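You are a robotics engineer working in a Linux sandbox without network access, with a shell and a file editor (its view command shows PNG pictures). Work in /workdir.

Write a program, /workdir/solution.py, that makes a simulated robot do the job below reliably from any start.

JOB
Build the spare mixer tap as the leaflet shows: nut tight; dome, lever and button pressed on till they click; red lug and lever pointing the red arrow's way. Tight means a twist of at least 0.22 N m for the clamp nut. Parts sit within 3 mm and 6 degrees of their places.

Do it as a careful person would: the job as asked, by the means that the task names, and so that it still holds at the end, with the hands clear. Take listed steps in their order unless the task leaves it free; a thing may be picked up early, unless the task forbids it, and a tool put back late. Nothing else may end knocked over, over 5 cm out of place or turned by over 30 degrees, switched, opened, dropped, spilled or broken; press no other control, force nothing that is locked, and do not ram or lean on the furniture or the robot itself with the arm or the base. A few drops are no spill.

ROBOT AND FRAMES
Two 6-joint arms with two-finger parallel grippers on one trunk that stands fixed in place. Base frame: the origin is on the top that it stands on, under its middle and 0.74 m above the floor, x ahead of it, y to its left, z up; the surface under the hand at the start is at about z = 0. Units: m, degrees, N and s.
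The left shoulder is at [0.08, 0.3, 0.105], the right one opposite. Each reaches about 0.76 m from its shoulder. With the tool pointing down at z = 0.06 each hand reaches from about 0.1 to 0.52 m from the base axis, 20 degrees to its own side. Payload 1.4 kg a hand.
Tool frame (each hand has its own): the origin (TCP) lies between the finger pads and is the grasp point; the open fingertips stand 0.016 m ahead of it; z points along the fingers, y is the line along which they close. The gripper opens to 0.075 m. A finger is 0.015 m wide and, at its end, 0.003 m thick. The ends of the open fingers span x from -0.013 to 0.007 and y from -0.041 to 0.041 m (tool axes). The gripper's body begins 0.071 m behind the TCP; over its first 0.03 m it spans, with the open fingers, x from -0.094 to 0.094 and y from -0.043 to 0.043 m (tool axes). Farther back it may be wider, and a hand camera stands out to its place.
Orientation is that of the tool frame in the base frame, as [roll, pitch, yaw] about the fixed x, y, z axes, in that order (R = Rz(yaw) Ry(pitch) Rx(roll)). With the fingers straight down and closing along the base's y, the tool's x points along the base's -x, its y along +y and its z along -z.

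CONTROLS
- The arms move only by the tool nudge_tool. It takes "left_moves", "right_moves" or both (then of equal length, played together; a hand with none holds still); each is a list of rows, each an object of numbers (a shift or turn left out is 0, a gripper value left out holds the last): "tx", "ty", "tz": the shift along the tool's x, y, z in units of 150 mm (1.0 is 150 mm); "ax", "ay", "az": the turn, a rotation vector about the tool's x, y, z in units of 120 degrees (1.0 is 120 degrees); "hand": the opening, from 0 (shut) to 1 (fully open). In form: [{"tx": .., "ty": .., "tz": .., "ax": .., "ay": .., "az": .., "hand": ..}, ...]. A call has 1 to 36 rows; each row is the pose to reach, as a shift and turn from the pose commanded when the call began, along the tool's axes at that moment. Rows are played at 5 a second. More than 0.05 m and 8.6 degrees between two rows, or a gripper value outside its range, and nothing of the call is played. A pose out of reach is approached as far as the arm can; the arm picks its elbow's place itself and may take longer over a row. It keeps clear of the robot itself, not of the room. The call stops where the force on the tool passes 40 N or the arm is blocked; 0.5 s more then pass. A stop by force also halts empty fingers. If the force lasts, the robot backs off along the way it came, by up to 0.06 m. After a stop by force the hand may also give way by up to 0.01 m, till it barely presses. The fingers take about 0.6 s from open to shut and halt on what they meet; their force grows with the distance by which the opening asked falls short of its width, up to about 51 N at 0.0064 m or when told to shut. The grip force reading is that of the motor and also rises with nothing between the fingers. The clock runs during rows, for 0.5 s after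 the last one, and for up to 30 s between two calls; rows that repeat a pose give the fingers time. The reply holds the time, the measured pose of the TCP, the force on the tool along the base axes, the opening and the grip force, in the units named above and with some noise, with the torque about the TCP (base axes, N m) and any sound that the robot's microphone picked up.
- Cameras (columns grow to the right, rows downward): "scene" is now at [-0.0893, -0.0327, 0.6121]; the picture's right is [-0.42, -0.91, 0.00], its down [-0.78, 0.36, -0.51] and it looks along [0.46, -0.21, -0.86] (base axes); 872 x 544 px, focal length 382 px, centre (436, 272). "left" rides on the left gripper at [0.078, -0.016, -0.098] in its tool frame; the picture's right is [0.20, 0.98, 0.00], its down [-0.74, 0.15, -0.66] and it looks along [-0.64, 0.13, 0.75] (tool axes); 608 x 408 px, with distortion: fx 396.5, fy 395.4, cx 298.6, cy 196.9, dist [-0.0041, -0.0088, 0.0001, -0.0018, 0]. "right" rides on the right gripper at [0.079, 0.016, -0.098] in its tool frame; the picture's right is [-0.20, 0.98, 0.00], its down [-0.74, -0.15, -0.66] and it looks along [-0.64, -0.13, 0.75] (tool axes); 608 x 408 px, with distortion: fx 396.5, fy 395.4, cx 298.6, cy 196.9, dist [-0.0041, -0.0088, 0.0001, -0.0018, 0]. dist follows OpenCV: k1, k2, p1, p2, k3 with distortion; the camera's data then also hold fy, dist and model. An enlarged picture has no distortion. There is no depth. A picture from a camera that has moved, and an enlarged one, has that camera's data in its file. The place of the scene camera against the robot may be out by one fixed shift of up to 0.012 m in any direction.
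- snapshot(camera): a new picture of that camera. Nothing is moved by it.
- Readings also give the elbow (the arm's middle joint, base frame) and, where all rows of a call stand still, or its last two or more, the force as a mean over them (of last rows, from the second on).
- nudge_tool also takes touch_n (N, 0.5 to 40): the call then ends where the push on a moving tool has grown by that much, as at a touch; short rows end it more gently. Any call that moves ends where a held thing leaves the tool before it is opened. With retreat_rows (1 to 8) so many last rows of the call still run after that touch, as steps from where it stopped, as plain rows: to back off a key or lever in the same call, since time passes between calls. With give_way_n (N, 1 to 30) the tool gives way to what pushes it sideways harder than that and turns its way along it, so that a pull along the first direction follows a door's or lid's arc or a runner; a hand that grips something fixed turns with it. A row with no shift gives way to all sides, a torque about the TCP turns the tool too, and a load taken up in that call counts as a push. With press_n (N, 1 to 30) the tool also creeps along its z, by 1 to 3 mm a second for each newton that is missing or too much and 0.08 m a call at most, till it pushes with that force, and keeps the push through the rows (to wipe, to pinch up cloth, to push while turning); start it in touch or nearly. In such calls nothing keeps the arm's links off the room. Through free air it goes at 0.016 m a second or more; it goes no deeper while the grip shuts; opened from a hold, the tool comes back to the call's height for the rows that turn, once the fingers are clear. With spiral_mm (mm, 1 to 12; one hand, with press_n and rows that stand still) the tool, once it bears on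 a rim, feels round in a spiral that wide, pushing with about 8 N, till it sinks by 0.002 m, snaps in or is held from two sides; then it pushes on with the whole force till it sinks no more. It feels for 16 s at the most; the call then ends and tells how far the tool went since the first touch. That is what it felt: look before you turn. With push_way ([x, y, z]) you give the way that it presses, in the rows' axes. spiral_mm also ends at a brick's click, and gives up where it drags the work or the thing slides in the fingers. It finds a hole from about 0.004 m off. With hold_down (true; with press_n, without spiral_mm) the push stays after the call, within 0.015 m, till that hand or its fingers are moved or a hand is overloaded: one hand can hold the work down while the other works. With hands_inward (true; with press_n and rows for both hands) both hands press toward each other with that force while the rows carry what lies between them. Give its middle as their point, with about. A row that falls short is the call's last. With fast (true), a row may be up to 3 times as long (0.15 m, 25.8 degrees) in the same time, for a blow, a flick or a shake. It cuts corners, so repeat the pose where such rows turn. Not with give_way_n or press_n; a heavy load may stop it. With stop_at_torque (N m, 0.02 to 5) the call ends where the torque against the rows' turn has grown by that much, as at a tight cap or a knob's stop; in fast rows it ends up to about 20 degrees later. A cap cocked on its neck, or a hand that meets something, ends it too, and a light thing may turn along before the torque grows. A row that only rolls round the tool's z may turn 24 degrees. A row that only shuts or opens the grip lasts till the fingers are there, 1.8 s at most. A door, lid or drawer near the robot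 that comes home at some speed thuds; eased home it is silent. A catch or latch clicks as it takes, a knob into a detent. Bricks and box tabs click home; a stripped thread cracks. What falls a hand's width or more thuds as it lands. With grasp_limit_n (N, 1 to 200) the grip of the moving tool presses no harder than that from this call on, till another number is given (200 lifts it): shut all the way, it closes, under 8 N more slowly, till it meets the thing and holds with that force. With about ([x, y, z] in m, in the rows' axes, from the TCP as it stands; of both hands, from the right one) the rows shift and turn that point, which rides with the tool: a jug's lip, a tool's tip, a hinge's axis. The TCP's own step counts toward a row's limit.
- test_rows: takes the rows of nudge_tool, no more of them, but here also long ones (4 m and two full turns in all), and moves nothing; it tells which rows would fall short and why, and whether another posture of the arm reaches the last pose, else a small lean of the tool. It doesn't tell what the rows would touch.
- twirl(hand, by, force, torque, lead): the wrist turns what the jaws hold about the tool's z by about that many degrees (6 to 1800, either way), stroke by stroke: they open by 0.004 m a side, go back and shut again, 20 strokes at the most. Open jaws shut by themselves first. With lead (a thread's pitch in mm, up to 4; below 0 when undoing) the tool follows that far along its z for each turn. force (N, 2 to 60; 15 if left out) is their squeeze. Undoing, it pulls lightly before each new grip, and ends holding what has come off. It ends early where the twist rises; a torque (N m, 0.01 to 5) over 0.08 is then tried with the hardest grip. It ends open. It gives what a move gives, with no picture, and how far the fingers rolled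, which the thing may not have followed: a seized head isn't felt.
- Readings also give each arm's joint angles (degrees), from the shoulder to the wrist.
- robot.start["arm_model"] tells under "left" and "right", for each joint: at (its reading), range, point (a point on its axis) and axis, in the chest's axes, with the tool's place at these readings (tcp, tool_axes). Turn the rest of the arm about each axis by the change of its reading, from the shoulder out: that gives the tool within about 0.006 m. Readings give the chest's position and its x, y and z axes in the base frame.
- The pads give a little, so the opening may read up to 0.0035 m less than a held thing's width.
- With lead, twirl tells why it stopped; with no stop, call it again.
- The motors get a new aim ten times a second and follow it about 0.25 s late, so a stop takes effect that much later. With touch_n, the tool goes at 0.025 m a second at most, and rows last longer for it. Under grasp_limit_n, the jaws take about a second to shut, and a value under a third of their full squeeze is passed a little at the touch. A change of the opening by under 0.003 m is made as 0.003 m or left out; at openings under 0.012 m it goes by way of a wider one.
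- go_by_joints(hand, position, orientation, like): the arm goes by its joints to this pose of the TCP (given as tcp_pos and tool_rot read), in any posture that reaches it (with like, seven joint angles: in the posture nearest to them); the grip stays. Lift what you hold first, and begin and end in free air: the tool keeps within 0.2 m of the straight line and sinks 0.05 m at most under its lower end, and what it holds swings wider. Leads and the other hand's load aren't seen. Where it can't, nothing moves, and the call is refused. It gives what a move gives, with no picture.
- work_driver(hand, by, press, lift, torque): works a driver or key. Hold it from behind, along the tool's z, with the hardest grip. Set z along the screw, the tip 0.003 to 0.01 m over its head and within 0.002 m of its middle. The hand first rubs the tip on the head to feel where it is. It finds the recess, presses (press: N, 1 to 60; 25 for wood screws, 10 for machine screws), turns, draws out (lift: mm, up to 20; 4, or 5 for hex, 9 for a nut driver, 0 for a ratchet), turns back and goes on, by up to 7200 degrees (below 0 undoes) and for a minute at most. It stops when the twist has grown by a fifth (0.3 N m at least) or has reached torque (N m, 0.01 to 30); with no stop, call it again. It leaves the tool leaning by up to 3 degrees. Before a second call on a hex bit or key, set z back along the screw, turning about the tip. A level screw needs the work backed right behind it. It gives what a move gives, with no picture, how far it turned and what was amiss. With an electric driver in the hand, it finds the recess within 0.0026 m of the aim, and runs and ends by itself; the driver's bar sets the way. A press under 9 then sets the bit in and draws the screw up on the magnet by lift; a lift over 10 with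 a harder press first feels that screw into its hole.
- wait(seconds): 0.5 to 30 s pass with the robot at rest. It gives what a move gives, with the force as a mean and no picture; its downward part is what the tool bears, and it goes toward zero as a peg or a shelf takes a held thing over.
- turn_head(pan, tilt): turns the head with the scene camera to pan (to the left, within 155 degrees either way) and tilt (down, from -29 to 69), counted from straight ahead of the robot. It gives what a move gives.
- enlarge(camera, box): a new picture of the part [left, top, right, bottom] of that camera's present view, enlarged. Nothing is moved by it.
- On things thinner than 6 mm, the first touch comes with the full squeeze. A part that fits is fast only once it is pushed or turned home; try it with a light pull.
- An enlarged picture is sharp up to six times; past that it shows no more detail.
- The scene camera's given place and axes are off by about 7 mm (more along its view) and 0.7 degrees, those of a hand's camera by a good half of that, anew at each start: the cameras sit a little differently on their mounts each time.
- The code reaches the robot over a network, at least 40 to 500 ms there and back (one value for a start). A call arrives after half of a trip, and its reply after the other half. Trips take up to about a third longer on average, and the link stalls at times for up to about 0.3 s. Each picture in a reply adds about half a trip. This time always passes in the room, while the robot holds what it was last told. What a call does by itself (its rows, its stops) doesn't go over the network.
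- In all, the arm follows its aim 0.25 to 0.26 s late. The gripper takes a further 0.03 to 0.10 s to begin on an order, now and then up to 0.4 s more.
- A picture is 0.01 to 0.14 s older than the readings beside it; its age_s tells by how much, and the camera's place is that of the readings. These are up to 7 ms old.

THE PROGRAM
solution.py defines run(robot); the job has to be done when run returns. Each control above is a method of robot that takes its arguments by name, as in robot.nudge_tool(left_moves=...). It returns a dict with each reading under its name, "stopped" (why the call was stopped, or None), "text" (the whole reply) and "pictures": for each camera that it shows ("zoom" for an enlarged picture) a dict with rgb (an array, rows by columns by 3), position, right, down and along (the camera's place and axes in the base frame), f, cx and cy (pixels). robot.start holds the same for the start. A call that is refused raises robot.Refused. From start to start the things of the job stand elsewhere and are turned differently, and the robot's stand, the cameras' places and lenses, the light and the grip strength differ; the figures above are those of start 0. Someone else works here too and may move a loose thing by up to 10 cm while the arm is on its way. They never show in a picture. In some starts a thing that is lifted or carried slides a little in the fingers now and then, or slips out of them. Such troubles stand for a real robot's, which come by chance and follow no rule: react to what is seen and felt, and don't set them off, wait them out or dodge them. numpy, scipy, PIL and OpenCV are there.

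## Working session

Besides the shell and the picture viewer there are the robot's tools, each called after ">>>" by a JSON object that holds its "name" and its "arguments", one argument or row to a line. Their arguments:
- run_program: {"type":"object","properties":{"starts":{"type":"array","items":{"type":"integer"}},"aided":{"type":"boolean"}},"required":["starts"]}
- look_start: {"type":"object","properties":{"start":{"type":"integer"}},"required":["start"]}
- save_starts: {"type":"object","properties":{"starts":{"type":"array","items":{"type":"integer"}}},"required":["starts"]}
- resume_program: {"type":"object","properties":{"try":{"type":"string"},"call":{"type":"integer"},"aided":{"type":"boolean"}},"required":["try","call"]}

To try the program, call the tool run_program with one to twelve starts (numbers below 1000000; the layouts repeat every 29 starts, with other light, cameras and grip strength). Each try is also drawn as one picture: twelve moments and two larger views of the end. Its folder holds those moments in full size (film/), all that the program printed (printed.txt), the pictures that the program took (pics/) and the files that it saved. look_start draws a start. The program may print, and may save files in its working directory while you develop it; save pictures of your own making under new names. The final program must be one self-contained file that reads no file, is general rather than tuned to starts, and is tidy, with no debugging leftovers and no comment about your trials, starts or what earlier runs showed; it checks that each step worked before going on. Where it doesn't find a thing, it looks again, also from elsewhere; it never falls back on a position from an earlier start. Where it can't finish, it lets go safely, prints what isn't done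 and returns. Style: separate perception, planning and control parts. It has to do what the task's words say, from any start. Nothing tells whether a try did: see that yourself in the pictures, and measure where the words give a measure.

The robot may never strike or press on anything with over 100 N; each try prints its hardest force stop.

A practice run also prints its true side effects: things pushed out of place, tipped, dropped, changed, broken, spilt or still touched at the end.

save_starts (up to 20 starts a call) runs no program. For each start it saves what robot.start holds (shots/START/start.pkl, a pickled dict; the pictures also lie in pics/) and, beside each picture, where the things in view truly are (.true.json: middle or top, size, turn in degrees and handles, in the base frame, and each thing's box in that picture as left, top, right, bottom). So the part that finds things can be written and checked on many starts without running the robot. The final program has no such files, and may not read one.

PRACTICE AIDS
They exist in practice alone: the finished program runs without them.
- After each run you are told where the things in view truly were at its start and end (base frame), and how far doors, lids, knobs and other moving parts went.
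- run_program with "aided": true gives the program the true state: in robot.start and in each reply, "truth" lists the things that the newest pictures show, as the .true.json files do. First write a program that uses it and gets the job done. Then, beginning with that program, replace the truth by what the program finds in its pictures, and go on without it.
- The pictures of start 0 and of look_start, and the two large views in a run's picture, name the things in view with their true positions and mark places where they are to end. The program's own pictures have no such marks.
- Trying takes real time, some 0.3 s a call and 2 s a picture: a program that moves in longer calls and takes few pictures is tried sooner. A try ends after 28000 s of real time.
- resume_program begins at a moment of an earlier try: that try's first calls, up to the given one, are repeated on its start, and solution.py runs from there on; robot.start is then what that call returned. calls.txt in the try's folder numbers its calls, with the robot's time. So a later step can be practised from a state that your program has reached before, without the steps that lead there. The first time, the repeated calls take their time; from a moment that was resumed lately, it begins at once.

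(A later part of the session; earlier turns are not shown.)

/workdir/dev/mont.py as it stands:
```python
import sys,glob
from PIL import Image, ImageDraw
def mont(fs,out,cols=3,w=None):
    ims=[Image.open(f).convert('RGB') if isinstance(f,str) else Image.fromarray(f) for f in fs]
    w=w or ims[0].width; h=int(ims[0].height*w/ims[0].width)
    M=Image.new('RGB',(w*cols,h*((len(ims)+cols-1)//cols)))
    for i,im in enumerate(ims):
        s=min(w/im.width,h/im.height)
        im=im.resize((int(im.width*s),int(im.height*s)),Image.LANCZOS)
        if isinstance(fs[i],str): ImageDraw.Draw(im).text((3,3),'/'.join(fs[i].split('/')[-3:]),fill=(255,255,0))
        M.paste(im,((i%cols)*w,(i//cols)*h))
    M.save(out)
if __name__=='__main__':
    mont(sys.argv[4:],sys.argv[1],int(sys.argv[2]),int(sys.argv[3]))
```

>>> {"name": "run_program", "arguments": {
  "starts": [200,201,202,203,204,205,206,207,208,209,210,211],
  "aided": false
}}

```text
start 200: the program ran to its end; ended at 895 s after 562 calls; force stops 0; side effects: none; picture: runs/053_start200/film.png
truly, at the start (base frame, m): mixer tap body middle [0.268, 0.072, 0.064], turned -87.0 degrees; deck gasket middle [0.281, 0.328, 0.016], turned 28.0 degrees; deck plate middle [0.237, 0.409, 0.02], turned 28.0 degrees; bearing ring middle [0.106, -0.003, 0.004], turned 156.0 degrees; swivel spout middle [0.439, -0.302, 0.031], turned -168.0 degrees; bearing ring middle [0.194, -0.211, 0.004], turned 159.0 degrees; tap cartridge middle [0.392, 0.09, 0.026], turned 132.0 degrees; clamp nut middle [0.08, -0.093, 0.009], turned 143.0 degrees; dome cover middle [0.246, -0.368, 0.013], turned 125.0 degrees; lever button middle [0.272, -0.274, 0.005], turned -125.0 degrees; spout stand middle [0.42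, -0.252, 0.029], turned -110.0 degrees; plate rest middle [0.259, 0.369, 0.007], turned -62.0 degrees; leaflet middle [0.539, 0.134, 0.133], turned -87.0 degrees
truly, at the end (base frame, m): mixer tap body middle [0.268, 0.072, 0.064], turned -87.0 degrees; deck gasket middle [0.267, 0.073, 0.043], turned -87.0 degrees; deck plate middle [0.269, 0.073, 0.051], turned -87.0 degrees; bearing ring middle [0.268, 0.073, 0.06], turned -66.0 degrees; swivel spout middle [0.182, 0.068, 0.125], turned -87.0 degrees; bearing ring middle [0.268, 0.072, 0.11], turned -168.0 degrees; dome cover middle [0.268, 0.072, 0.127], turned -104.0 degrees; steel lever middle [0.243, 0.071, 0.159], turned -88.0 degrees; lever button middle [0.268, 0.072, 0.169], turned -21.0 degrees
Trying again, as the bearing ring is not where it was.
The tap is built.

start 201: the program ran to its end; ended at 806 s after 480 calls; force stops 0; side effects: none; picture: runs/053_start201/film.png
truly, at the start (base frame, m): mixer tap body middle [0.33, 0.197, 0.064], turned -95.0 degrees; deck gasket middle [0.246, 0.436, 0.016], turned -15.0 degrees; deck plate middle [0.27, 0.525, 0.02], turned -15.0 degrees; bearing ring middle [0.15, 0.177, 0.004], turned -87.0 degrees; swivel spout middle [0.47, -0.255, 0.023], turned 87.0 degrees; bearing ring middle [0.091, 0.062, 0.004], turned 140.0 degrees; tap cartridge middle [0.467, 0.174, 0.026], turned -43.0 degrees; clamp nut middle [0.367, -0.071, 0.009], turned -83.0 degrees; dome cover middle [0.395, -0.16, 0.013], turned -65.0 degrees; steel lever middle [0.166, -0.227, 0.017], turned -163.0 degrees; lever button middle [0.321, -0.134, 0.005], turned 52.0 degrees; leaflet middle [0.602, 0.265, 0.133], turned -90.0 degrees; spout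 stand middle [0.488, -0.12, 0.029], turned -90.0 degrees; plate rest middle [0.258, 0.481, 0.007], turned -105.0 degrees
truly, at the end (base frame, m): mixer tap body middle [0.33, 0.197, 0.064], turned -95.0 degrees; deck gasket middle [0.33, 0.197, 0.043], turned -95.0 degrees; deck plate middle [0.329, 0.196, 0.051], turned -95.0 degrees; bearing ring middle [0.33, 0.197, 0.06], turned -51.0 degrees; swivel spout middle [0.244, 0.205, 0.125], turned -95.0 degrees; bearing ring middle [0.33, 0.197, 0.11], turned -113.0 degrees; tap cartridge middle [0.328, 0.197, 0.131], turned -95.0 degrees; clamp nut middle [0.33, 0.197, 0.126], turned -92.0 degrees; dome cover middle [0.33, 0.197, 0.127], turned -88.0 degrees; steel lever middle [0.305, 0.198, 0.159], turned -94.0 degrees; lever button middle [0.33, 0.197, 0.169], turned 65.0 degrees
Trying again, as the bearing ring slipped out of the fingers.
The tap is built.

start 202: the program ran to its end; ended at 833 s after 494 calls; force stops 0; side effects: none; picture: runs/053_start202/film.png
truly, at the start (base frame, m): mixer tap body middle [0.308, 0.118, 0.064], turned -88.0 degrees; deck gasket middle [0.264, 0.379, 0.016], turned -19.0 degrees; deck plate middle [0.294, 0.466, 0.02], turned -19.0 degrees; bearing ring middle [0.449, 0.122, 0.004], turned -176.0 degrees; swivel spout middle [0.511, -0.219, 0.077], turned -21.0 degrees; bearing ring middle [0.222, -0.285, 0.004], turned 108.0 degrees; tap cartridge middle [0.091, 0.009, 0.026], turned -30.0 degrees; clamp nut middle [0.392, -0.14, 0.009], turned 124.0 degrees; dome cover middle [0.318, -0.276, 0.013], turned 69.0 degrees; steel lever middle [0.279, -0.365, 0.017], turned 81.0 degrees; lever button middle [0.466, -0.062, 0.005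], turned -25.0 degrees; spout stand middle [0.513, -0.213, 0.029], turned -111.0 degrees; plate rest middle [0.279, 0.423, 0.007], turned -109.0 degrees; leaflet middle [0.595, 0.16, 0.133], turned -88.0 degrees
truly, at the end (base frame, m): mixer tap body middle [0.308, 0.118, 0.064], turned -88.0 degrees; deck gasket middle [0.309, 0.119, 0.043], turned -88.0 degrees; deck plate middle [0.309, 0.119, 0.051], turned -88.0 degrees; bearing ring middle [0.308, 0.118, 0.06], turned -171.0 degrees; swivel spout middle [0.222, 0.115, 0.125], turned -88.0 degrees; bearing ring middle [0.308, 0.118, 0.11], turned -117.0 degrees; tap cartridge middle [0.307, 0.118, 0.131], turned -89.0 degrees; dome cover middle [0.308, 0.118, 0.127], turned 151.0 degrees; steel lever middle [0.284, 0.118, 0.159], turned -88.0 degrees; lever button middle [0.309, 0.118, 0.169], turned -13.0 degrees
The tap is built.

start 203: the program ran to its end; ended at 926 s after 517 calls; force stops 0; side effects: none; picture: runs/053_start203/film.png
truly, at the start (base frame, m): mixer tap body middle [0.318, -0.182, 0.064], turned -88.0 degrees; deck gasket middle [0.238, 0.066, 0.016], turned -3.0 degrees; deck plate middle [0.242, 0.158, 0.02], turned -3.0 degrees; swivel spout middle [0.42, -0.645, 0.023], turned 26.0 degrees; bearing ring middle [0.244, -0.691, 0.004], turned -87.0 degrees; tap cartridge middle [0.639, -0.425, 0.026], turned -30.0 degrees; clamp nut middle [0.324, -0.392, 0.009], turned 35.0 degrees; dome cover middle [0.253, -0.532, 0.013], turned -77.0 degrees; steel lever middle [0.117, -0.549, 0.017], turned -99.0 degrees; lever button middle [0.159, -0.207, 0.005], turned -44.0 degrees; spout stand middle [0.453, -0.495, 0.029], turned -90.0 degrees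; leaflet middle [0.539, -0.115, 0.133], turned -94.0 degrees; plate rest middle [0.24, 0.112, 0.007], turned -93.0 degrees
truly, at the end (base frame, m): mixer tap body middle [0.318, -0.182, 0.064], turned -88.0 degrees; deck gasket middle [0.317, -0.182, 0.043], turned 92.0 degrees; deck plate middle [0.318, -0.182, 0.051], turned 92.0 degrees; bearing ring middle [0.318, -0.182, 0.11], turned -29.0 degrees; swivel spout middle [0.232, -0.184, 0.125], turned -89.0 degrees; bearing ring middle [0.318, -0.182, 0.06], turned 24.0 degrees; dome cover middle [0.318, -0.182, 0.127], turned -1.0 degrees; steel lever middle [0.293, -0.183, 0.159], turned -87.0 degrees; lever button middle [0.318, -0.182, 0.169], turned -122.0 degrees
Trying again, as the right arm was stopped: out of reach.
The tap is built.

start 204: the program ran to its end; ended at 932 s after 544 calls; force stops 0; side effects: none; picture: runs/053_start204/film.png
truly, at the start (base frame, m): mixer tap body middle [0.329, 0.231, 0.064], turned -81.0 degrees; deck gasket middle [0.29, 0.468, 0.016], turned 6.0 degrees; deck plate middle [0.28, 0.559, 0.02], turned 6.0 degrees; bearing ring middle [0.317, 0.003, 0.004], turned -156.0 degrees; swivel spout middle [0.5, -0.089, 0.028], turned 112.0 degrees; bearing ring middle [0.327, -0.247, 0.004], turned -91.0 degrees; tap cartridge middle [0.029, -0.107, 0.026], turned 132.0 degrees; clamp nut middle [0.129, 0.066, 0.009], turned 5.0 degrees; dome cover middle [0.107, -0.158, 0.013], turned -9.0 degrees; steel lever middle [0.17, -0.065, 0.017], turned 112.0 degrees; lever button middle [0.46, 0.36, 0.005], turned 106.0 degrees; leaflet middle [0.604, 0.27, 0.133], turned -90.0 degrees; spout stand middle [0.502, -0.11, 0.029], turned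 -61.0 degrees; plate rest middle [0.285, 0.514, 0.007], turned -84.0 degrees
truly, at the end (base frame, m): mixer tap body middle [0.329, 0.231, 0.064], turned -81.0 degrees; deck gasket middle [0.33, 0.232, 0.043], turned -81.0 degrees; deck plate middle [0.329, 0.231, 0.051], turned -81.0 degrees; bearing ring middle [0.329, 0.232, 0.06], turned -149.0 degrees; swivel spout middle [0.244, 0.217, 0.125], turned -80.0 degrees; bearing ring middle [0.329, 0.231, 0.11], turned -45.0 degrees; tap cartridge middle [0.328, 0.231, 0.131], turned -81.0 degrees; clamp nut middle [0.329, 0.231, 0.126], turned 51.0 degrees; dome cover middle [0.329, 0.231, 0.127], turned 102.0 degrees; steel lever middle [0.305, 0.227, 0.159], turned -81.0 degrees; lever button middle [0.329, 0.232, 0.169], turned 115.0 degrees
Trying again, as the right arm was stopped: stopped in row 4 (right hand): the arm was blocked; the commanded pose is now the measured one.
Trying again, as the right arm was stopped: stopped in row 4 (right hand): the arm was blocked; the commanded pose is now the measured one.
Trying again, as the bearing ring is not where it was.
The tap is built.

start 205: the program ran to its end; ended at 801 s after 523 calls; force stops 0; side effects: none; picture: runs/053_start205/film.png
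truly, at the start (base frame, m): mixer tap body middle [0.381, 0.193, 0.064], turned -96.0 degrees; deck gasket middle [0.246, 0.457, 0.016], turned -19.0 degrees; deck plate middle [0.276, 0.544, 0.02], turned -19.0 degrees; bearing ring middle [0.549, -0.001, 0.004], turned 164.0 degrees; swivel spout middle [0.427, -0.197, 0.031], turned -174.0 degrees; bearing ring middle [0.205, 0.206, 0.004], turned 134.0 degrees; tap cartridge middle [0.257, 0.104, 0.026], turned 175.0 degrees; clamp nut middle [0.284, -0.104, 0.009], turned 61.0 degrees; dome cover middle [0.348, -0.223, 0.013], turned 0.0 degrees; steel lever middle [0.105, -0.136, 0.017], turned 102.0 degrees; lever button middle [0.333, -0.05, 0.005], turned -101.0 degrees; leaflet middle [0.605, 0.282, 0.133], turned -90.0 degrees; spout stand middle [0.448, -0.11, 0.029], turned -88.0 degrees; plate rest middle [0.261, 0.5, 0.007], turned -109.0 degrees
truly, at the end (base frame, m): mixer tap body middle [0.381, 0.193, 0.064], turned -96.0 degrees; deck gasket middle [0.382, 0.194, 0.043], turned -95.0 degrees; deck plate middle [0.381, 0.194, 0.051], turned -96.0 degrees; bearing ring middle [0.381, 0.193, 0.11], turned -141.0 degrees; swivel spout middle [0.295, 0.2, 0.125], turned -95.0 degrees; bearing ring middle [0.382, 0.193, 0.06], turned 127.0 degrees; tap cartridge middle [0.38, 0.193, 0.131], turned -96.0 degrees; dome cover middle [0.381, 0.193, 0.127], turned 83.0 degrees; steel lever middle [0.356, 0.196, 0.159], turned -96.0 degrees; lever button middle [0.381, 0.193, 0.169], turned -67.0 degrees
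Trying again, as the bearing ring is not where it was.
Trying again, as the left arm was stopped: out of reach.
The tap is built.

start 206: the program ran to its end; ended at 1020 s after 508 calls; force stops 0; side effects: none; picture: runs/053_start206/film.png
truly, at the start (base frame, m): mixer tap body middle [0.315, 0.135, 0.064], turned -83.0 degrees; deck gasket middle [0.323, 0.392, 0.016], turned -6.0 degrees; deck plate middle [0.332, 0.483, 0.02], turned -6.0 degrees; bearing ring middle [0.269, -0.191, 0.004], turned -169.0 degrees; swivel spout middle [0.496, -0.245, 0.031], turned -166.0 degrees; bearing ring middle [0.571, -0.08, 0.004], turned 162.0 degrees; tap cartridge middle [0.211, -0.096, 0.026], turned 134.0 degrees; clamp nut middle [0.256, -0.274, 0.009], turned -160.0 degrees; dome cover middle [0.351, -0.135, 0.013], turned 85.0 degrees; steel lever middle [0.155, -0.211, 0.017], turned 75.0 degrees; lever button middle [0.157, -0.123, 0.005], turned -145.0 degrees; spout stand middle [0.453, -0.195, 0.029], turned -90.0 degrees; plate rest middle [0.328, 0.438, 0.007], turned -96.0 degrees; leaflet middle [0.575, 0.193, 0.133], turned -90.0 degrees
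truly, at the end (base frame, m): mixer tap body middle [0.315, 0.135, 0.064], turned -83.0 degrees; deck gasket middle [0.314, 0.136, 0.043], turned -83.0 degrees; deck plate middle [0.314, 0.136, 0.051], turned -83.0 degrees; bearing ring middle [0.315, 0.135, 0.06], turned -124.0 degrees; swivel spout middle [0.229, 0.126, 0.125], turned -83.0 degrees; bearing ring middle [0.315, 0.136, 0.11], turned 150.0 degrees; dome cover middle [0.315, 0.135, 0.127], turned 113.0 degrees; steel lever middle [0.29, 0.133, 0.159], turned -83.0 degrees; lever button middle [0.315, 0.136, 0.169], turned -97.0 degrees; plate rest middle [0.328, 0.438, 0.007], turned -96.0 degrees
The tap is built.

start 207: the program ran to its end; ended at 775 s after 476 calls; force stops 0; side effects: none; picture: runs/053_start207/film.png
truly, at the start (base frame, m): mixer tap body middle [0.31, 0.16, 0.064], turned -90.0 degrees; deck gasket middle [0.334, 0.416, 0.016], turned 4.0 degrees; deck plate middle [0.328, 0.508, 0.02], turned 4.0 degrees; bearing ring middle [0.559, -0.167, 0.004], turned -162.0 degrees; swivel spout middle [0.432, -0.342, 0.021], turned 14.0 degrees; bearing ring middle [0.127, 0.059, 0.004], turned -69.0 degrees; tap cartridge middle [0.163, 0.155, 0.026], turned -81.0 degrees; clamp nut middle [0.6, -0.045, 0.009], turned -143.0 degrees; dome cover middle [0.454, 0.035, 0.013], turned 0.0 degrees; steel lever middle [0.168, -0.124, 0.017], turned 177.0 degrees; lever button middle [0.354, -0.101, 0.005], turned 177.0 degrees; spout stand middle [0.433, -0.199, 0.029], turned -98.0 degrees; plate rest middle [0.331, 0.462, 0.007], turned -86.0 degrees; leaflet middle [0.604, 0.22, 0.133], turned -90.0 degrees
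truly, at the end (base frame, m): mixer tap body middle [0.31, 0.16, 0.064], turned -90.0 degrees; deck gasket middle [0.31, 0.159, 0.043], turned 90.0 degrees; deck plate middle [0.309, 0.16, 0.051], turned -90.0 degrees; bearing ring middle [0.31, 0.16, 0.11], turned -143.0 degrees; swivel spout middle [0.224, 0.16, 0.125], turned -90.0 degrees; bearing ring middle [0.31, 0.16, 0.06], turned -34.0 degrees; clamp nut middle [0.31, 0.16, 0.126], turned -164.0 degrees; dome cover middle [0.31, 0.16, 0.127], turned 33.0 degrees; steel lever middle [0.285, 0.16, 0.159], turned -90.0 degrees; lever button middle [0.31, 0.16, 0.169], turned -162.0 degrees
Trying again, as the gasket slipped out of the fingers.
The tap is built.

start 208: the program ran to its end; ended at 829 s after 462 calls; force stops 0; side effects: none; picture: runs/053_start208/film.png
truly, at the start (base frame, m): mixer tap body middle [0.31, 0.21, 0.064], turned -90.0 degrees; deck gasket middle [0.249, 0.478, 0.016], turned 14.0 degrees; deck plate middle [0.227, 0.568, 0.02], turned 14.0 degrees; bearing ring middle [0.449, 0.236, 0.004], turned 157.0 degrees; swivel spout middle [0.493, -0.134, 0.077], turned 21.0 degrees; bearing ring middle [0.309, -0.166, 0.004], turned 127.0 degrees; tap cartridge middle [0.258, -0.086, 0.026], turned -118.0 degrees; clamp nut middle [0.236, -0.276, 0.009], turned 175.0 degrees; dome cover middle [0.447, 0.078, 0.013], turned 142.0 degrees; steel lever middle [0.09, -0.085, 0.017], turned 143.0 degrees; lever button middle [0.146, 0.134, 0.005], turned 100.0 degrees; leaflet middle [0.604, 0.27, 0.133], turned -90.0 degrees; spout stand middle [0.491, -0.128, 0.029], turned -69.0 degrees; plate rest middle [0.238, 0.523, 0.007], turned -76.0 degrees
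truly, at the end (base frame, m): mixer tap body middle [0.31, 0.21, 0.064], turned -90.0 degrees; deck gasket middle [0.311, 0.211, 0.043], turned -90.0 degrees; deck plate middle [0.31, 0.211, 0.051], turned -90.0 degrees; bearing ring middle [0.31, 0.21, 0.11], turned 168.0 degrees; swivel spout middle [0.224, 0.21, 0.125], turned -90.0 degrees; bearing ring middle [0.31, 0.21, 0.06], turned -135.0 degrees; tap cartridge middle [0.308, 0.21, 0.131], turned -90.0 degrees; clamp nut middle [0.31, 0.21, 0.126], turned -180.0 degrees; dome cover middle [0.31, 0.21, 0.127], turned -178.0 degrees; steel lever middle [0.285, 0.21, 0.159], turned -90.0 degrees; lever button middle [0.31, 0.21, 0.169], turned 90.0 degrees
The tap is built.

start 209: the program ran to its end; ended at 811 s after 497 calls; force stops 0; side effects: none; picture: runs/053_start209/film.png
truly, at the start (base frame, m): mixer tap body middle [0.321, -0.16, 0.064], turned 88.0 degrees; deck gasket middle [0.34, 0.098, 0.016], turned 4.0 degrees; deck plate middle [0.335, 0.189, 0.02], turned 4.0 degrees; bearing ring middle [0.165, -0.342, 0.004], turned 61.0 degrees; swivel spout middle [0.484, -0.604, 0.029], turned 66.0 degrees; bearing ring middle [0.575, -0.434, 0.004], turned -80.0 degrees; tap cartridge middle [0.168, -0.141, 0.026], turned 106.0 degrees; clamp nut middle [0.46, -0.31, 0.009], turned 59.0 degrees; dome cover middle [0.094, -0.512, 0.013], turned -161.0 degrees; steel lever middle [0.25, -0.561, 0.017], turned -150.0 degrees; lever button middle [0.268, -0.432, 0.005], turned 179.0 degrees; plate rest middle [0.337, 0.143, 0.007], turned -86.0 degrees; spout stand middle [0.453, -0.495, 0.029], turned -90.0 degrees
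truly, at the end (base frame, m): mixer tap body middle [0.321, -0.16, 0.064], turned 88.0 degrees; deck gasket middle [0.321, -0.159, 0.043], turned -92.0 degrees; deck plate middle [0.321, -0.16, 0.051], turned -92.0 degrees; bearing ring middle [0.321, -0.16, 0.11], turned 49.0 degrees; swivel spout middle [0.407, -0.162, 0.125], turned 89.0 degrees; bearing ring middle [0.321, -0.16, 0.06], turned -31.0 degrees; tap cartridge middle [0.323, -0.16, 0.131], turned 89.0 degrees; dome cover middle [0.321, -0.16, 0.127], turned -52.0 degrees; steel lever middle [0.346, -0.161, 0.159], turned 88.0 degrees; lever button middle [0.321, -0.16, 0.169], turned -122.0 degrees
Trying again, as the left camera did not find the board.
Trying again, as the left camera did not find the board.
Trying again, as a pose is out of reach.
The tap is built.

start 210: the program ran to its end; ended at 872 s after 499 calls; force stops 0; side effects: none; picture: runs/053_start210/film.png
truly, at the start (base frame, m): mixer tap body middle [0.309, 0.129, 0.064], turned -89.0 degrees; deck gasket middle [0.272, 0.395, 0.016], turned -15.0 degrees; deck plate middle [0.295, 0.484, 0.02], turned -15.0 degrees; bearing ring middle [0.202, -0.29, 0.004], turned 0.0 degrees; swivel spout middle [0.496, -0.281, 0.031], turned 178.0 degrees; bearing ring middle [0.207, -0.077, 0.004], turned 115.0 degrees; tap cartridge middle [0.21, -0.187, 0.026], turned -45.0 degrees; clamp nut middle [0.441, 0.06, 0.009], turned 141.0 degrees; dome cover middle [0.105, -0.021, 0.013], turned 145.0 degrees; steel lever middle [0.33, -0.249, 0.017], turned -103.0 degrees; lever button middle [0.18, 0.156, 0.005], turned 170.0 degrees; spout stand middle [0.484, -0.2, 0.029], turned -110.0 degrees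; plate rest middle [0.284, 0.439, 0.007], turned -105.0 degrees; leaflet middle [0.595, 0.187, 0.133], turned -87.0 degrees
truly, at the end (base frame, m): mixer tap body middle [0.309, 0.129, 0.064], turned -89.0 degrees; deck gasket middle [0.309, 0.129, 0.043], turned -90.0 degrees; deck plate middle [0.309, 0.129, 0.051], turned -89.0 degrees; bearing ring middle [0.308, 0.129, 0.11], turned -60.0 degrees; swivel spout middle [0.222, 0.13, 0.125], turned -91.0 degrees; bearing ring middle [0.309, 0.129, 0.06], turned 142.0 degrees; tap cartridge middle [0.307, 0.129, 0.131], turned -89.0 degrees; clamp nut middle [0.309, 0.129, 0.126], turned 115.0 degrees; dome cover middle [0.309, 0.129, 0.127], turned -75.0 degrees; steel lever middle [0.284, 0.128, 0.159], turned -89.0 degrees; lever button middle [0.309, 0.129, 0.169], turned -170.0 degrees
Trying again, as the clamp nut slipped out of the fingers.
The tap is built.

start 211: the program ran to its end; ended at 959 s after 509 calls; force stops 0; side effects: none; picture: runs/053_start211/film.png
truly, at the start (base frame, m): mixer tap body middle [0.269, 0.002, 0.064], turned -90.0 degrees; deck gasket middle [0.254, 0.299, 0.016], turned -4.0 degrees; deck plate middle [0.261, 0.39, 0.02], turned -4.0 degrees; bearing ring middle [0.164, -0.242, 0.004], turned -78.0 degrees; swivel spout middle [0.378, -0.304, 0.077], turned 0.0 degrees; bearing ring middle [0.131, 0.029, 0.004], turned 117.0 degrees; tap cartridge middle [0.214, -0.335, 0.026], turned -75.0 degrees; clamp nut middle [0.4, -0.06, 0.009], turned 10.0 degrees; dome cover middle [0.605, -0.237, 0.013], turned -48.0 degrees; steel lever middle [0.282, -0.337, 0.017], turned -15.0 degrees; lever button middle [0.219, -0.194, 0.005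], turned -28.0 degrees; spout stand middle [0.378, -0.298, 0.029], turned -90.0 degrees; plate rest middle [0.257, 0.345, 0.007], turned -94.0 degrees; leaflet middle [0.554, 0.07, 0.133], turned -90.0 degrees
truly, at the end (base frame, m): mixer tap body middle [0.269, 0.002, 0.064], turned -90.0 degrees; deck gasket middle [0.269, 0.002, 0.043], turned -90.0 degrees; deck plate middle [0.268, 0.002, 0.051], turned -90.0 degrees; bearing ring middle [0.268, 0.002, 0.11], turned -127.0 degrees; swivel spout middle [0.182, 0.002, 0.125], turned -90.0 degrees; bearing ring middle [0.269, 0.002, 0.06], turned 143.0 degrees; dome cover middle [0.269, 0.002, 0.127], turned 13.0 degrees; steel lever middle [0.243, 0.003, 0.159], turned -92.0 degrees; lever button middle [0.268, 0.002, 0.169], turned -21.0 degrees
Trying again, as the bearing ring is not where it was.
The tap is built.
```

```bash
cd /workdir && cp solution.py good_053.py && cp -r src src_053 && ls runs/053_start204 && ls runs/053_start204/pics | wc -l && head -5 runs/053_start204/calls.txt | cut -c1-250 && grep -n -i "block" runs/053_start204/calls.txt | cut -c1-250; cat runs/053_start204/printed.txt
```

```text
calls.txt
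film
film.png
pics
printed.txt
solution.py
270
1 5.1 s nudge_tool
2 9.5 s nudge_tool
3 10.9 s turn_head
4 11.1 s snapshot
5 11.8 s enlarge
Trying again, as the right arm was stopped: stopped in row 4 (right hand): the arm was blocked; the commanded pose is now the measured one.
Trying again, as the right arm was stopped: stopped in row 4 (right hand): the arm was blocked; the commanded pose is now the measured one.
Trying again, as the bearing ring is not where it was.
The tap is built.
```

View /workdir/runs/053_start204/film.png

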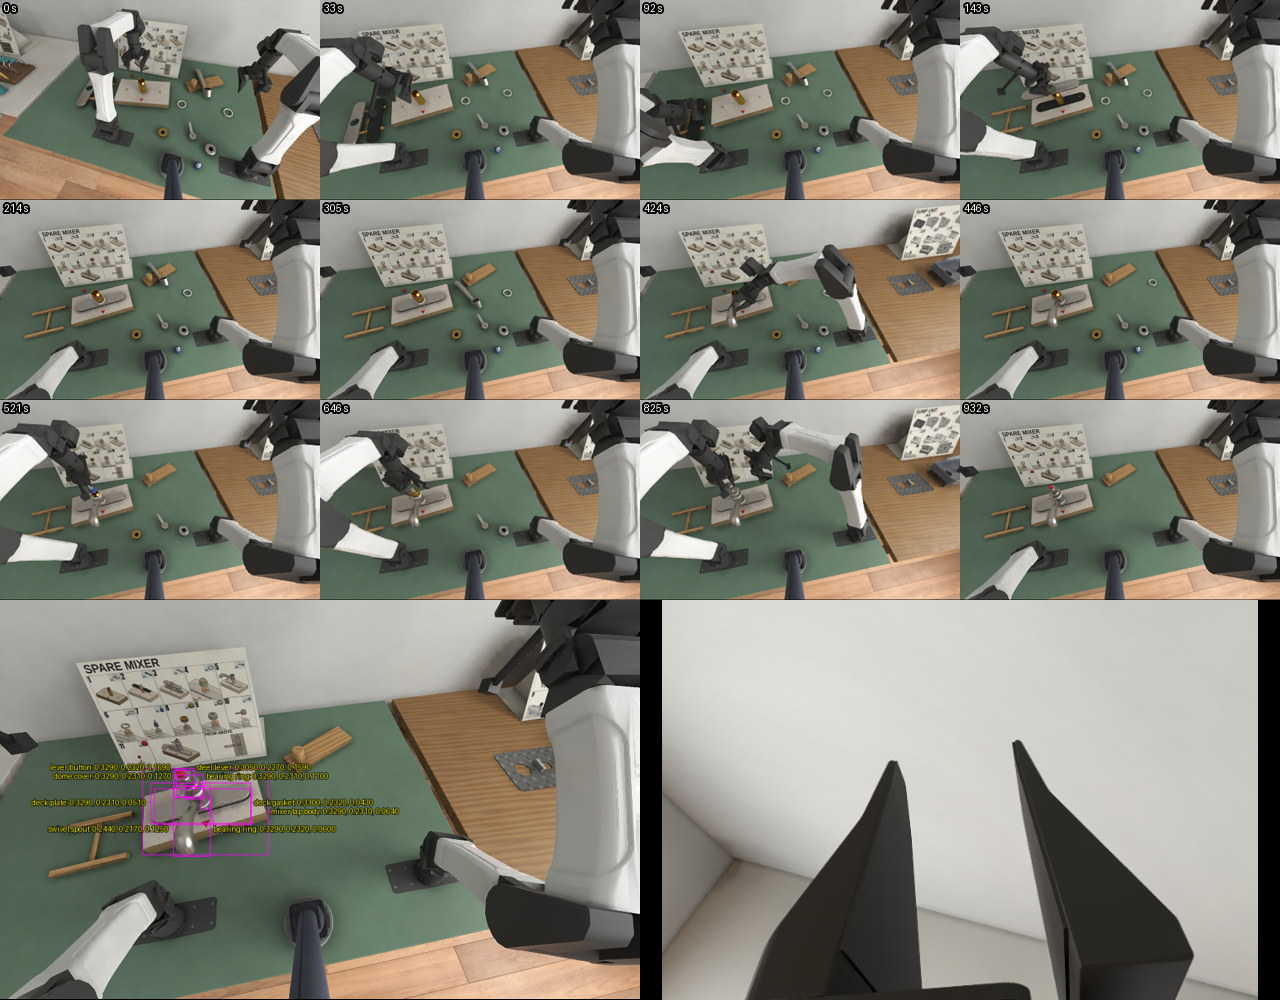

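```bash
cd /workdir && ls runs/053_start209/pics | grep png | head -90 | tr '\n' ' '; sed -n 1,140p runs/053_start209/calls.txt | awk '{printf "%s:%s:%s ",$1,$2,substr($4,1,3)}'; cat src/i_survey.py
```

```text
000_left.png 000_right.png 000_scene.png 006_scene.png 007_zoom.png 008_scene.png 009_zoom.png 010_scene.png 011_zoom.png 012_zoom.png 013_zoom.png 014_zoom.png 015_zoom.png 016_zoom.png 018_zoom.png 019_zoom.png 020_zoom.png 021_zoom.png 022_zoom.png 023_zoom.png 024_zoom.png 028_left.png 030_left.png 033_left.png 035_left.png 039_scene.png 040_zoom.png 041_scene.png 044_left.png 047_left.png 049_left.png 052_left.png 056_scene.png 057_zoom.png 058_scene.png 061_left.png 064_left.png 066_left.png 069_left.png 072_left.png 074_left.png 077_left.png 080_scene.png 081_zoom.png 084_right.png 087_right.png 089_right.png 092_right.png 095_right.png 097_right.png 099_right.png 102_scene.png 103_zoom.png 104_scene.png 106_zoom.png 114_zoom.png 118_zoom.png 123_zoom.png 136_zoom.png 137_scene.png 139_zoom.png 149_zoom.png 153_zoom.png 157_zoom.png 160_zoom.png 164_zoom.png 179_zoom.png 180_scene.png 182_zoom.png 191_zoom.png 194_zoom.png 207_zoom.png 208_scene.png 210_zoom.png 213_scene.png 214_zoom.png 215_scene.png 216_zoom.png 217_scene.png 219_zoom.png 231_zoom.png 236_zoom.png 237_zoom.png 240_zoom.png 241_zoom.png 257_zoom.png 258_zoom.png 275_zoom.png 276_scene.png 278_zoom.png 1:5.2:nud 2:10.3:nud 3:11.7:tur 4:11.8:sna 5:12.3:enl 6:12.8:sna 7:13.2:enl 8:13.5:sna 9:14.1:enl 10:14.5:enl 11:15.1:enl 12:15.7:enl 13:16.4:enl 14:19.4:enl 15:20.7:enl 16:21.0:enl 17:21.9:enl 18:22.2:enl 19:22.6:enl 20:22.9:enl 21:23.2:enl 22:26.6:nud 23:27.5:nud 24:27.6:sna 25:28.9:nud 26:29.1:sna 27:33.0:nud 28:33.2:sna 29:34.9:nud 30:35.1:sna 31:36.2:nud 32:40.8:nud 33:41.0:sna 34:41.2:enl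 35:41.9:sna 36:45.5:nud 37:46.3:nud 38:46.5:sna 39:47.6:nud 40:47.7:sna 41:51.6:nud 42:51.8:sna 43:53.5:nud 44:53.6:sna 45:54.7:nud 46:59.4:nud 47:59.5:sna 48:59.7:enl 49:60.4:sna 50:63.9:nud 51:64.8:nud 52:64.9:sna 53:66.2:nud 54:66.4:sna 55:70.3:nud 56:70.4:sna 57:73.7:nud 58:73.9:sna 59:79.0:nud 60:79.2:sna 61:82.5:nud 62:82.6:sna 63:85.3:nud 64:85.4:sna 65:90.6:nud 66:90.8:sna 67:91.0:enl 68:94.7:nud 69:95.6:nud 70:95.7:sna 71:97.0:nud 72:97.2:sna 73:99.8:nud 74:100.0:sna 75:102.9:nud 76:103.1:sna 77:108.7:nud 78:108.8:sna 79:111.1:nud 80:111.2:sna 81:113.3:nud 82:113.5:sna 83:118.1:nud 84:118.2:sna 85:118.4:enl 86:119.1:sna 87:123.3:nud 88:123.5:enl 89:125.3:nud 90:126.3:nud 91:128.4:nud 92:130.0:nud 93:134.8:nud 94:134.9:enl 95:136.5:nud 96:137.5:nud 97:138.6:nud 98:138.8:enl 99:140.0:nud 100:141.1:nud 101:142.1:nud 102:142.2:enl 103:143.8:nud 104:145.2:nud 105:146.9:nud 106:149.2:nud 107:151.1:nud 108:153.3:nud 109:154.1:nud 110:155.2:nud 111:156.6:nud 112:161.7:nud 113:161.8:enl 114:162.2:sna 115:166.2:nud 116:166.3:enl 117:168.1:nud 118:169.2:nud 119:170.2:nud 120:171.3:nud 121:172.3:nud 122:173.9:nud 123:175.5:nud 124:180.3:nud 125:180.4:enl 126:182.0:nud 127:183.1:nud 128:183.2:enl 129:184.5:nud 130:185.6:nud 131:186.8:nud 132:186.9:enl 133:188.5:nud 134:189.5:nud 135:189.7:enl 136:190.9:nud 137:191.9:nud 138:192.1:enl 139:193.6:nud 140:194.7:nud 

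# ======================================================================================
# PERCEPTION: keeping the room up to date
# ======================================================================================

AHEAD = (-10, 57)
LOOKS = (AHEAD, (-48, 55), (30, 55))


class Surveyor:
    """Finds the things on the mat and measures those on the tap, while the arms are parked."""

    def __init__(self, worker):
        self.worker, self.room, self.head = worker, worker.room, worker.head
        self.mat_points, self.forgotten, self.doubts, self.views = np.zeros((0, 2)), [], [], 0
        self.cells = self.odds = self.before = None

    def face_board(self):
        if self.head.angles != AHEAD:
            self.head.turn(*AHEAD)

    def lacking(self):
        """The patterns of the things whose places are not known."""
        return [pattern for pattern in PATTERNS if sum(t.shape is pattern.shape for t in self.room.things) < pattern.count]

    def lying(self):
        """The things that are neither fitted nor held."""
        return [thing for thing in self.room.things
                if not thing.fitted and all(thing is not hand.load for hand in self.worker.hands.values())]

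    def forget(self, thing):
        self.room.things.remove(thing)
        self.forgotten.append(thing)
        self.doubts.append(thing)

    def chart(self, view):
        """Sorts a view into paints, leaving out the robot and what lies beyond the mat."""
        chart, hands = Chart(view), self.worker.hands.values()
        if self.room.board is None or self.head.angles not in self.head.errors:
            self.mat_points = np.vstack([self.mat_points, chart.mat_points()])
            if len(self.mat_points) < 8:
                raise Missing("the mat does not show")
            self.room.set_mat(mat_borders(self.mat_points))
        chart.hide_robot([TRUNK_FOOT] + [solid for hand in hands for solid in self.room.arm_solids(hand.side, hand.q())])
        chart.hide_beyond(self.room.mat)
        for hand in hands:
            chart.hide(fingers_at(hand.opening()), hand.tool())
            if hand.load is not None:
                chart.hide(hand.load.shape.mesh, hand.part())
        return chart

    def may_have_fallen(self, shape):
        return shape not in FIXTURES and any(thing.shape is shape for thing in self.forgotten)

    def plausible(self, eye, thing, others):
        """Whether a part can lie there: neither in the table, nor in another part or the robot's feet; and the scene
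        camera is not believed where it has twice shown that part in vain."""
        middle, room = thing.middle(), self.room
        misleading = sum(old.shape is thing.shape and norm(old.middle() - middle) < 0.015 for old in self.doubts) > 1
        return (apply(thing.T, thing.shape.mesh.vertices)[:, 2].min() > -0.005 and not (misleading and eye is self.head)
                and distance([TRUNK_FOOT, *room.arm_feet()], middle[None] * (1, 1, 0))[0] > min(thing.shape.radius / 2, 0.012)
                and all(norm(other.middle() - middle) > 0.014 for other in others
                        if other.shape is thing.shape or not (other.fitted or other.shape in FIXTURES)))

    def examine(self, eye, pattern, poses, itself=None):
        """Looks closely at a place where a thing may lie; gives its pose if it does."""
        shape, room = pattern.shape, self.room
        fallen, others = self.may_have_fallen(shape), [thing for thing in room.things if thing is not itself]
        view = eye.picture(np.vstack([apply(T, shape.skin) + (0.03 if fallen else 0.015) * way
                                      for T in poses for way in CORNERS]))
        blockers = view.fingers + [(thing.shape.mesh, inv(view.T) @ thing.T) for thing in others]
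        T, fit = identify(view, pattern, poses, blockers, room.supports(itself), fallen)
        outline = Trace(view, shape.mesh, inv(view.T) @ T, blockers).uv
        shown = fit.support > pattern.least and fit.count > max(60, 0.7 * pattern.least * len(outline))
        if fallen and shape is not SPOUT and tilt_of(T) > 3 * DEG:
            shown &= min(fit.support, fit.coverage()[1]) > 0.6
        if shape not in FIXTURES:
            shown &= view.inside(view.project(apply(T, shape.mesh.vertices))).mean() > 0.6
            shown &= self.plausible(eye, Thing(shape, T), others)
        return T if shown else None

    def search(self, eye, chart, pattern):
        """Yields the poses of such things that a chart shows."""
        for (poses, _), _ in zip(chart.search(pattern), range(3 + pattern.count)):
            T = self.examine(eye, pattern, poses + self.on_supports(chart.view, pattern.shape, poses))
            if T is not None:
                yield T

    def on_supports(self, view, shape, poses):
        """The poses on top of other things that look much like these on the mat, and the spout's on its peg."""
        found = [raised(stand.T, 0.014) for stand in self.room.all(STAND) if shape is SPOUT
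                 and min(norm(stand.middle() - apply(T, shape.middle)) for T in poses) < 0.15]
        for where, half, rounding in self.room.supports() if self.may_have_fallen(shape) else ():
            rays = [view.T[:3, 3] - apply(T, shape.middle) for T in poses]
            higher = [pose(ray * (where[2, 3] + half[2]) / ray[2]) @ T for ray, T in zip(rays, poses)]
            found += [T for T in higher
                      if distance([(where, half, rounding)], apply(T, shape.middle)[None])[0] < min(shape.top, FAR)]
        return found

    def find_board(self):
        """Finds the board for the first time; that sight of it levels the base frame."""
        for angles in LOOKS:
            for T in self.search(self.head, self.chart(self.head.turn(*angles)), BOARD_PATTERN):
                self.room.board = Thing(BOARD, T, fitted=True)
                self.room.things.append(self.room.board)
                return self.look(angles)
        raise Missing("the board was not found")

    def check_board(self):
        """Tells whether the board stands where it stood, and if not finds where it has been pushed."""
        view, known = self.look(AHEAD), self.room.board.T

        def found_from(poses):
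            T = self.examine(self.head, BOARD_PATTERN, poses, self.room.board)
            return T if T is None else min((T, T @ turn_z(math.pi)), key=lambda T: norm(offset(known, T)[3:]))

        T = found_from([known])
        if T is not None and norm(offset(known, T) * (1, 1, 1, 0, 0, 0.1)) < 0.002:
            return True
        rough, _ = locate(view, self.room.tap_mesh(), known, [0.1, 0.1, 0.002, 0.01, 0.01, 0.2], [], 0.13,
                          np.arange(-6, 7) * 0.08)
        T = found_from([rough, known])
        if T is None:
            raise Missing("the board is not where it was")
        self.room.move_board(T)
        return False

    def look(self, angles):
        """The whole view at this pan and tilt, where the camera's error is measured on the board once."""
        view = self.head.turn(*angles)
        if angles not in self.head.errors:
            self.chart(view)
            close = self.head.picture(apply(self.room.board.T, BOARD.skin))
            seen, fit = sight_board(close, self.room.board, [], False)
            error = inv(close.told) @ (self.room.board.T @ inv(seen) if fit.support > 0.5 else close.T)
            self.head.errors[angles] = error
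            view.T = self.head.camera()
        return view

    def in_view(self, chart, thing):
        points = apply(thing.T, thing.shape.skin)
        shown = chart.shows(points)
        for other in self.room.things:
            if other is not thing:
                shown &= ~other.shape.mesh.hides(apply(inv(other.T), chart.view.T[:3, 3]), apply(inv(other.T), points))
        return shown.mean() > 0.7

    def recheck(self, chart, doubted):
        """Measures anew the things whose paints do not show where they should, and those of the doubted shape."""
        for thing in self.lying():
            pattern = PATTERN_OF[thing.shape]
            if not self.room.on_tap(thing.T) and self.in_view(chart, thing) \
                    and (thing.shape is doubted or chart.match(pattern, thing.T) < 0.58):
                T = self.examine(self.head, pattern, [thing.T], thing)
                if T is None:
                    self.forget(thing)
                else:
                    thing.T = T

    def add_found(self, eye, chart, patterns):
        for pattern in patterns:
            for T in self.search(eye, chart, pattern):
                self.room.things.append(Thing(pattern.shape, T))
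                if pattern.shape not in (STAND, REST):
                    chart.hide(pattern.shape.mesh, T)
                if pattern not in self.lacking():
                    break

    def take_in(self, eye, view, doubted=None):
        """Forgets what is no longer where a view should show it, and adds what it shows of the lacking things."""
        chart = self.chart(view)
        if eye is self.head:
            self.recheck(chart, doubted)
        for thing in self.room.things:
            if thing.shape not in (STAND, REST):
                chart.hide(thing.shape.mesh, thing.T)
        self.add_found(eye, chart, self.lacking())
        self.weigh_cells(chart, eye is self.head)

    def weigh_cells(self, chart, from_afar):
        """A lacking thing is not where the mat shows bare, and likelier where something unknown shows, unless close
        looks keep failing to tell what that is."""
        spots = self.cells + lattice((-0.009, 0, 0.009), (-0.009, 0, 0.009), 0)[:, None]
        shown, bare = (np.array([chart.shows(points, paint) for points in spots]) for paint in (None, "mat"))
        odd = (shown & ~bare).any(0) & (self.odds > 0)
        self.odds[odd] = np.where(from_afar | (self.odds[odd] == 1), 4, 0.4 * self.odds[odd])
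        self.odds[bare.all(0)] = 0

    def survey(self, step=None):
        """Brings the room up to date with the scene camera; the parts for this step are found anew."""
        if self.room.board is None:
            self.find_board()
        else:
            self.check_board()
        for thing in self.lying():
            if thing.lost or (step and self.room.on_tap(thing.T) and not self.inspect(thing, step)):
                self.forget(thing)
        self.cells = self.room.mat_cells()
        self.odds = np.ones(len(self.cells))
        for old in [thing for thing in self.forgotten if step and thing.shape is step.shape][-1:]:
            self.trace_back(Thing(old.shape, old.T), step)
        for angles in LOOKS:
            self.take_in(self.head, self.look(angles), step.shape if step and angles == AHEAD else None)
            if not self.lacking():
                break
        self.face_board()

    def remember(self, step):
        """Keeps a view of the room as it is, against which the part of this step will stand out if it falls."""
        if self.room.all(step.shape) and PATTERN_OF[step.shape] not in self.lacking():
            self.before = self.look(AHEAD)

    def trace_back(self, thing, step):
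        """Looks for a lost part on the tap, then wherever the room has changed, and then where it last lay."""
        pattern, last = PATTERN_OF[thing.shape], thing.T
        if pattern in self.lacking() and self.before is not None:
            chart = self.chart(self.look(AHEAD))
            chart.keep_changes(self.before)
            if self.inspect(thing, step, 0.6) and chart.shows(apply(thing.T, thing.shape.skin), "mat").mean() < 0.75:
                self.room.things.append(thing)
            else:
                self.add_found(self.head, chart, [pattern])
        if pattern in self.lacking() and last[2, 3] < 0.07:
            T = self.examine(self.head, pattern, [last])
            self.room.things += [] if T is None else [Thing(thing.shape, T)]

    def search_by_hand(self, wanted):
        """Looks with the hands' cameras where the scene camera cannot, first near the last known places, for as
        long as one of the wanted shapes is lacking."""
        for seed in self.views + np.arange(20):
            weights = self.odds * (distance(self.room.solids(), self.cells) > 0.008)
            if not any(pattern.shape in wanted for pattern in self.lacking()) or not weights.any():
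                break
            for old in [thing for thing in self.forgotten if thing.shape in wanted][-2:]:
                weights *= np.where(np.linalg.norm(self.cells[:, :2] - old.middle()[:2], axis=1) < 0.13, 5, 1)
            cells, weights = self.cells[weights > 0], weights[weights > 0]
            gain, q, hand = max(((*next_search_view(self.room.space(hand.side), cells, weights, seed), hand)
                                 for hand in self.worker.hands.values() if hand.load is None), key=lambda plan: plan[0])
            if gain > 0:
                self.views += 1
                self.worker.park(but=hand)
                self.worker.travel(hand, q, FULL_OPENING)
                view = hand.picture()
                self.odds[np.linalg.norm(view.project(self.cells) - view.centre + (0, 60), axis=1) < 120] *= 0.7
                self.take_in(hand, view)
        self.doubts = []
        self.worker.park()

    def inspect(self, thing, step, least=0.4):
        """Measures a part on the tap and puts its pose right; tells whether it is there at all."""
        board, shape = self.room.board.T, step.shape
        self.face_board()
        yaw = yaw_of(inv(board) @ thing.T)
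        yaw = step.yaws[np.abs(wrap(step.yaws - yaw)).argmin()] if step.keyed else yaw
        rises = np.arange(-THREAD_RUN * (shape is NUT), min(step.entry - step.home, 0.03) + 0.002, 0.004)
        homes = [shift(z=step.home + rise) @ turn_z(yaw) for rise in rises]
        if shape is SPOUT:
            homes += [homes[0] @ turn_z(aside * DEG) for aside in (-12, -9, -6, -3, 3, 6, 9, 12)]
        view = self.head.picture(np.vstack([apply(board @ T, shape.skin) + 0.012 * way
                                            for T in homes for way in CORNERS]))
        swing = {SPOUT: 0.15, CARTRIDGE: 0.06, LEVER: 0.06, GASKET: 0.02, PLATE: 0.02}.get(shape, 1e-4)
        T, fit = locate_on_tap(view, board, self.room.tap_mesh([thing]), shape, homes, swing, [])
        shown = fit.support > least and T[2, 3] > homes[0][2, 3] - 0.003
        if shown:
            thing.T = board @ T
        return shown
```

```bash
cd /workdir && python - <<'E'
import cv2,numpy as np
d='runs/053_start209/pics/'
n=['028_left','030_left','033_left','035_left','044_left','047_left','049_left','052_left','061_left','064_left','066_left','069_left','072_left','074_left','077_left','039_scene']
im=[cv2.putText(cv2.resize(cv2.imread(d+x+'.png'),(380,255)),x,(5,20),0,0.6,(0,0,255),2) for x in n]
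cv2.imwrite('/tmp/a.png',np.vstack([np.hstack(im[i:i+4]) for i in range(0,16,4)]))
E
cat dev/lib.py | head -60
```

```text
import glob,json,pickle,sys,time,os
for _f in sorted(glob.glob('/workdir/src/[a-y]_*.py')):
    exec(compile(open(_f).read(),_f,'exec'))
from PIL import Image
from mont import mont
np.set_printoptions(precision=4,suppress=True,linewidth=170)
def load(png):
    j=json.load(open(png[:-4]+'.json'));j['rgb']=np.array(Image.open(png).convert('RGB'));return View(j)
def draw(view,things,scale=1,blockers=(),crop=False,img=None):
    im=cv2.resize(view.rgb,None,fx=scale,fy=scale,interpolation=cv2.INTER_CUBIC) if img is None else img
    allp=[]
    for m,T in things:
        t=Trace(view,m,T,[(a,b) for a,b in things if a is not m]+list(blockers))
        if not len(t.uv):continue
        o,s=view.edges_across(t.uv,t.normals,2);hit=((abs(o)<1.2)&(s>.2)).any(1)
        for p,h in zip(t.uv,hit):
            q=(p+.5)*scale-.5;allp.append(q)
            cv2.circle(im,(int(round(q[0]*8)),int(round(q[1]*8))),8,(0,255,255) if h else (255,0,255),-1,cv2.LINE_AA,3)
    if crop and allp:
        a=np.maximum(np.min(allp,0)-25,0).astype(int);b=(np.max(allp,0)+25).astype(int);im=im[a[1]:b[1],a[0]:b[0]]
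    return np.ascontiguousarray(im)
def bundle(items,build,p0,ps,widths=(4,3,2,1.4,1,.7,.7),pose_s=[.01]*3+[.05]*3,verbose=True,count=500):
    """items: list of dict(view,T,blockers); fits the shape parameters and every pose"""
    p=np.array(p0,float);p0=p.copy();ps=np.array(ps,float);n=len(p)
    for w in widths:
        D=[];cache={}
        for it in items:
            key=it.get('op');bb=build if key is None else build(key)
            if key not in cache:
                m=bb(p);cache[key]=m,[bb(p+np.eye(n)[i]*1e-2) if ps[i]>0 else m for i in range(n)]
            m,ms=cache[key]
            v,T=it['view'],it['T'];t=Trace(v,m,T,it.get('blockers',()),count)
            if len(t.uv)<10: D.append(None);continue
            P=t.points(m)
            Jp=np.stack([((v.pixels(apply(moved(T,s),P))-t.uv)*t.normals).sum(1)/1e-5 for s in np.eye(6)*1e-5],1)
            Js=np.stack([((v.pixels(apply(T,t.points(mm)))-t.uv)*t.normals).sum(1)/1e-2 for mm in ms],1)
            o,s=v.edges_across(t.uv,t.normals,int(3*w+2));D.append([Jp,Js,o,s,np.zeros(6)])
        dp=np.zeros(n);Pp=np.diag(np.maximum(ps,1e-6)**-2.)
        for k in range(6):
            sig=max(.6,w*(1-.08*k));H=Pp.copy();g=-Pp@(p+dp-p0);keep=[]
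            for d,it in zip(D,items):
                if d is None:keep.append(None);continue
                Jp,Js,o,s,dx=d;miss=o-(Jp@dx+Js@dp)[:,None];od=s*np.exp(-.5*(miss/sig)**2);tr=od/(od.sum(1,keepdims=True)+.12)
                W=tr.sum(1)/sig**2/4;r=(tr*miss).sum(1)/sig**2/4
                PP=np.diag(np.array(it.get('s',pose_s))**-2.)
                A=np.linalg.inv(Jp.T@(Jp*W[:,None])+PP);Bm=Jp.T@(Js*W[:,None]);gp=Jp.T@r-PP@dx
                H+=Js.T@(Js*W[:,None])-Bm.T@A@Bm;g+=Js.T@r-Bm.T@A@gp;keep.append((A,Bm,gp))
                it['support']=float(((abs(miss)<1.2)&(s>.2)).any(1).mean())
            st=np.linalg.solve(H,g);dp+=st
            for d,kp in zip(D,keep):
                if d is not None:d[4]+=kp[0]@(kp[2]-kp[1]@st)
        p+=dp
        for d,it in zip(D,items):
            if d is not None:it['T']=moved(it['T'],d[4])
    if verbose:print('p',p.round(2),'\n sd',np.sqrt(np.diag(np.linalg.inv(H))).round(2),'\n support',np.round([it.get('support',0) for it in items],2))
    return p
def tool_of(r,side): return pose(r[side+'_tcp_pos'],Rotation.from_euler('xyz',r[side+'_tool_rot'],degrees=True).as_matrix())
def things(r):
    t=r['truth'];return t['things'] if isinstance(t,dict) else t
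def rectify(view,T,x0,x1,y0,y1,px=4,grid=10,gain=1):
```

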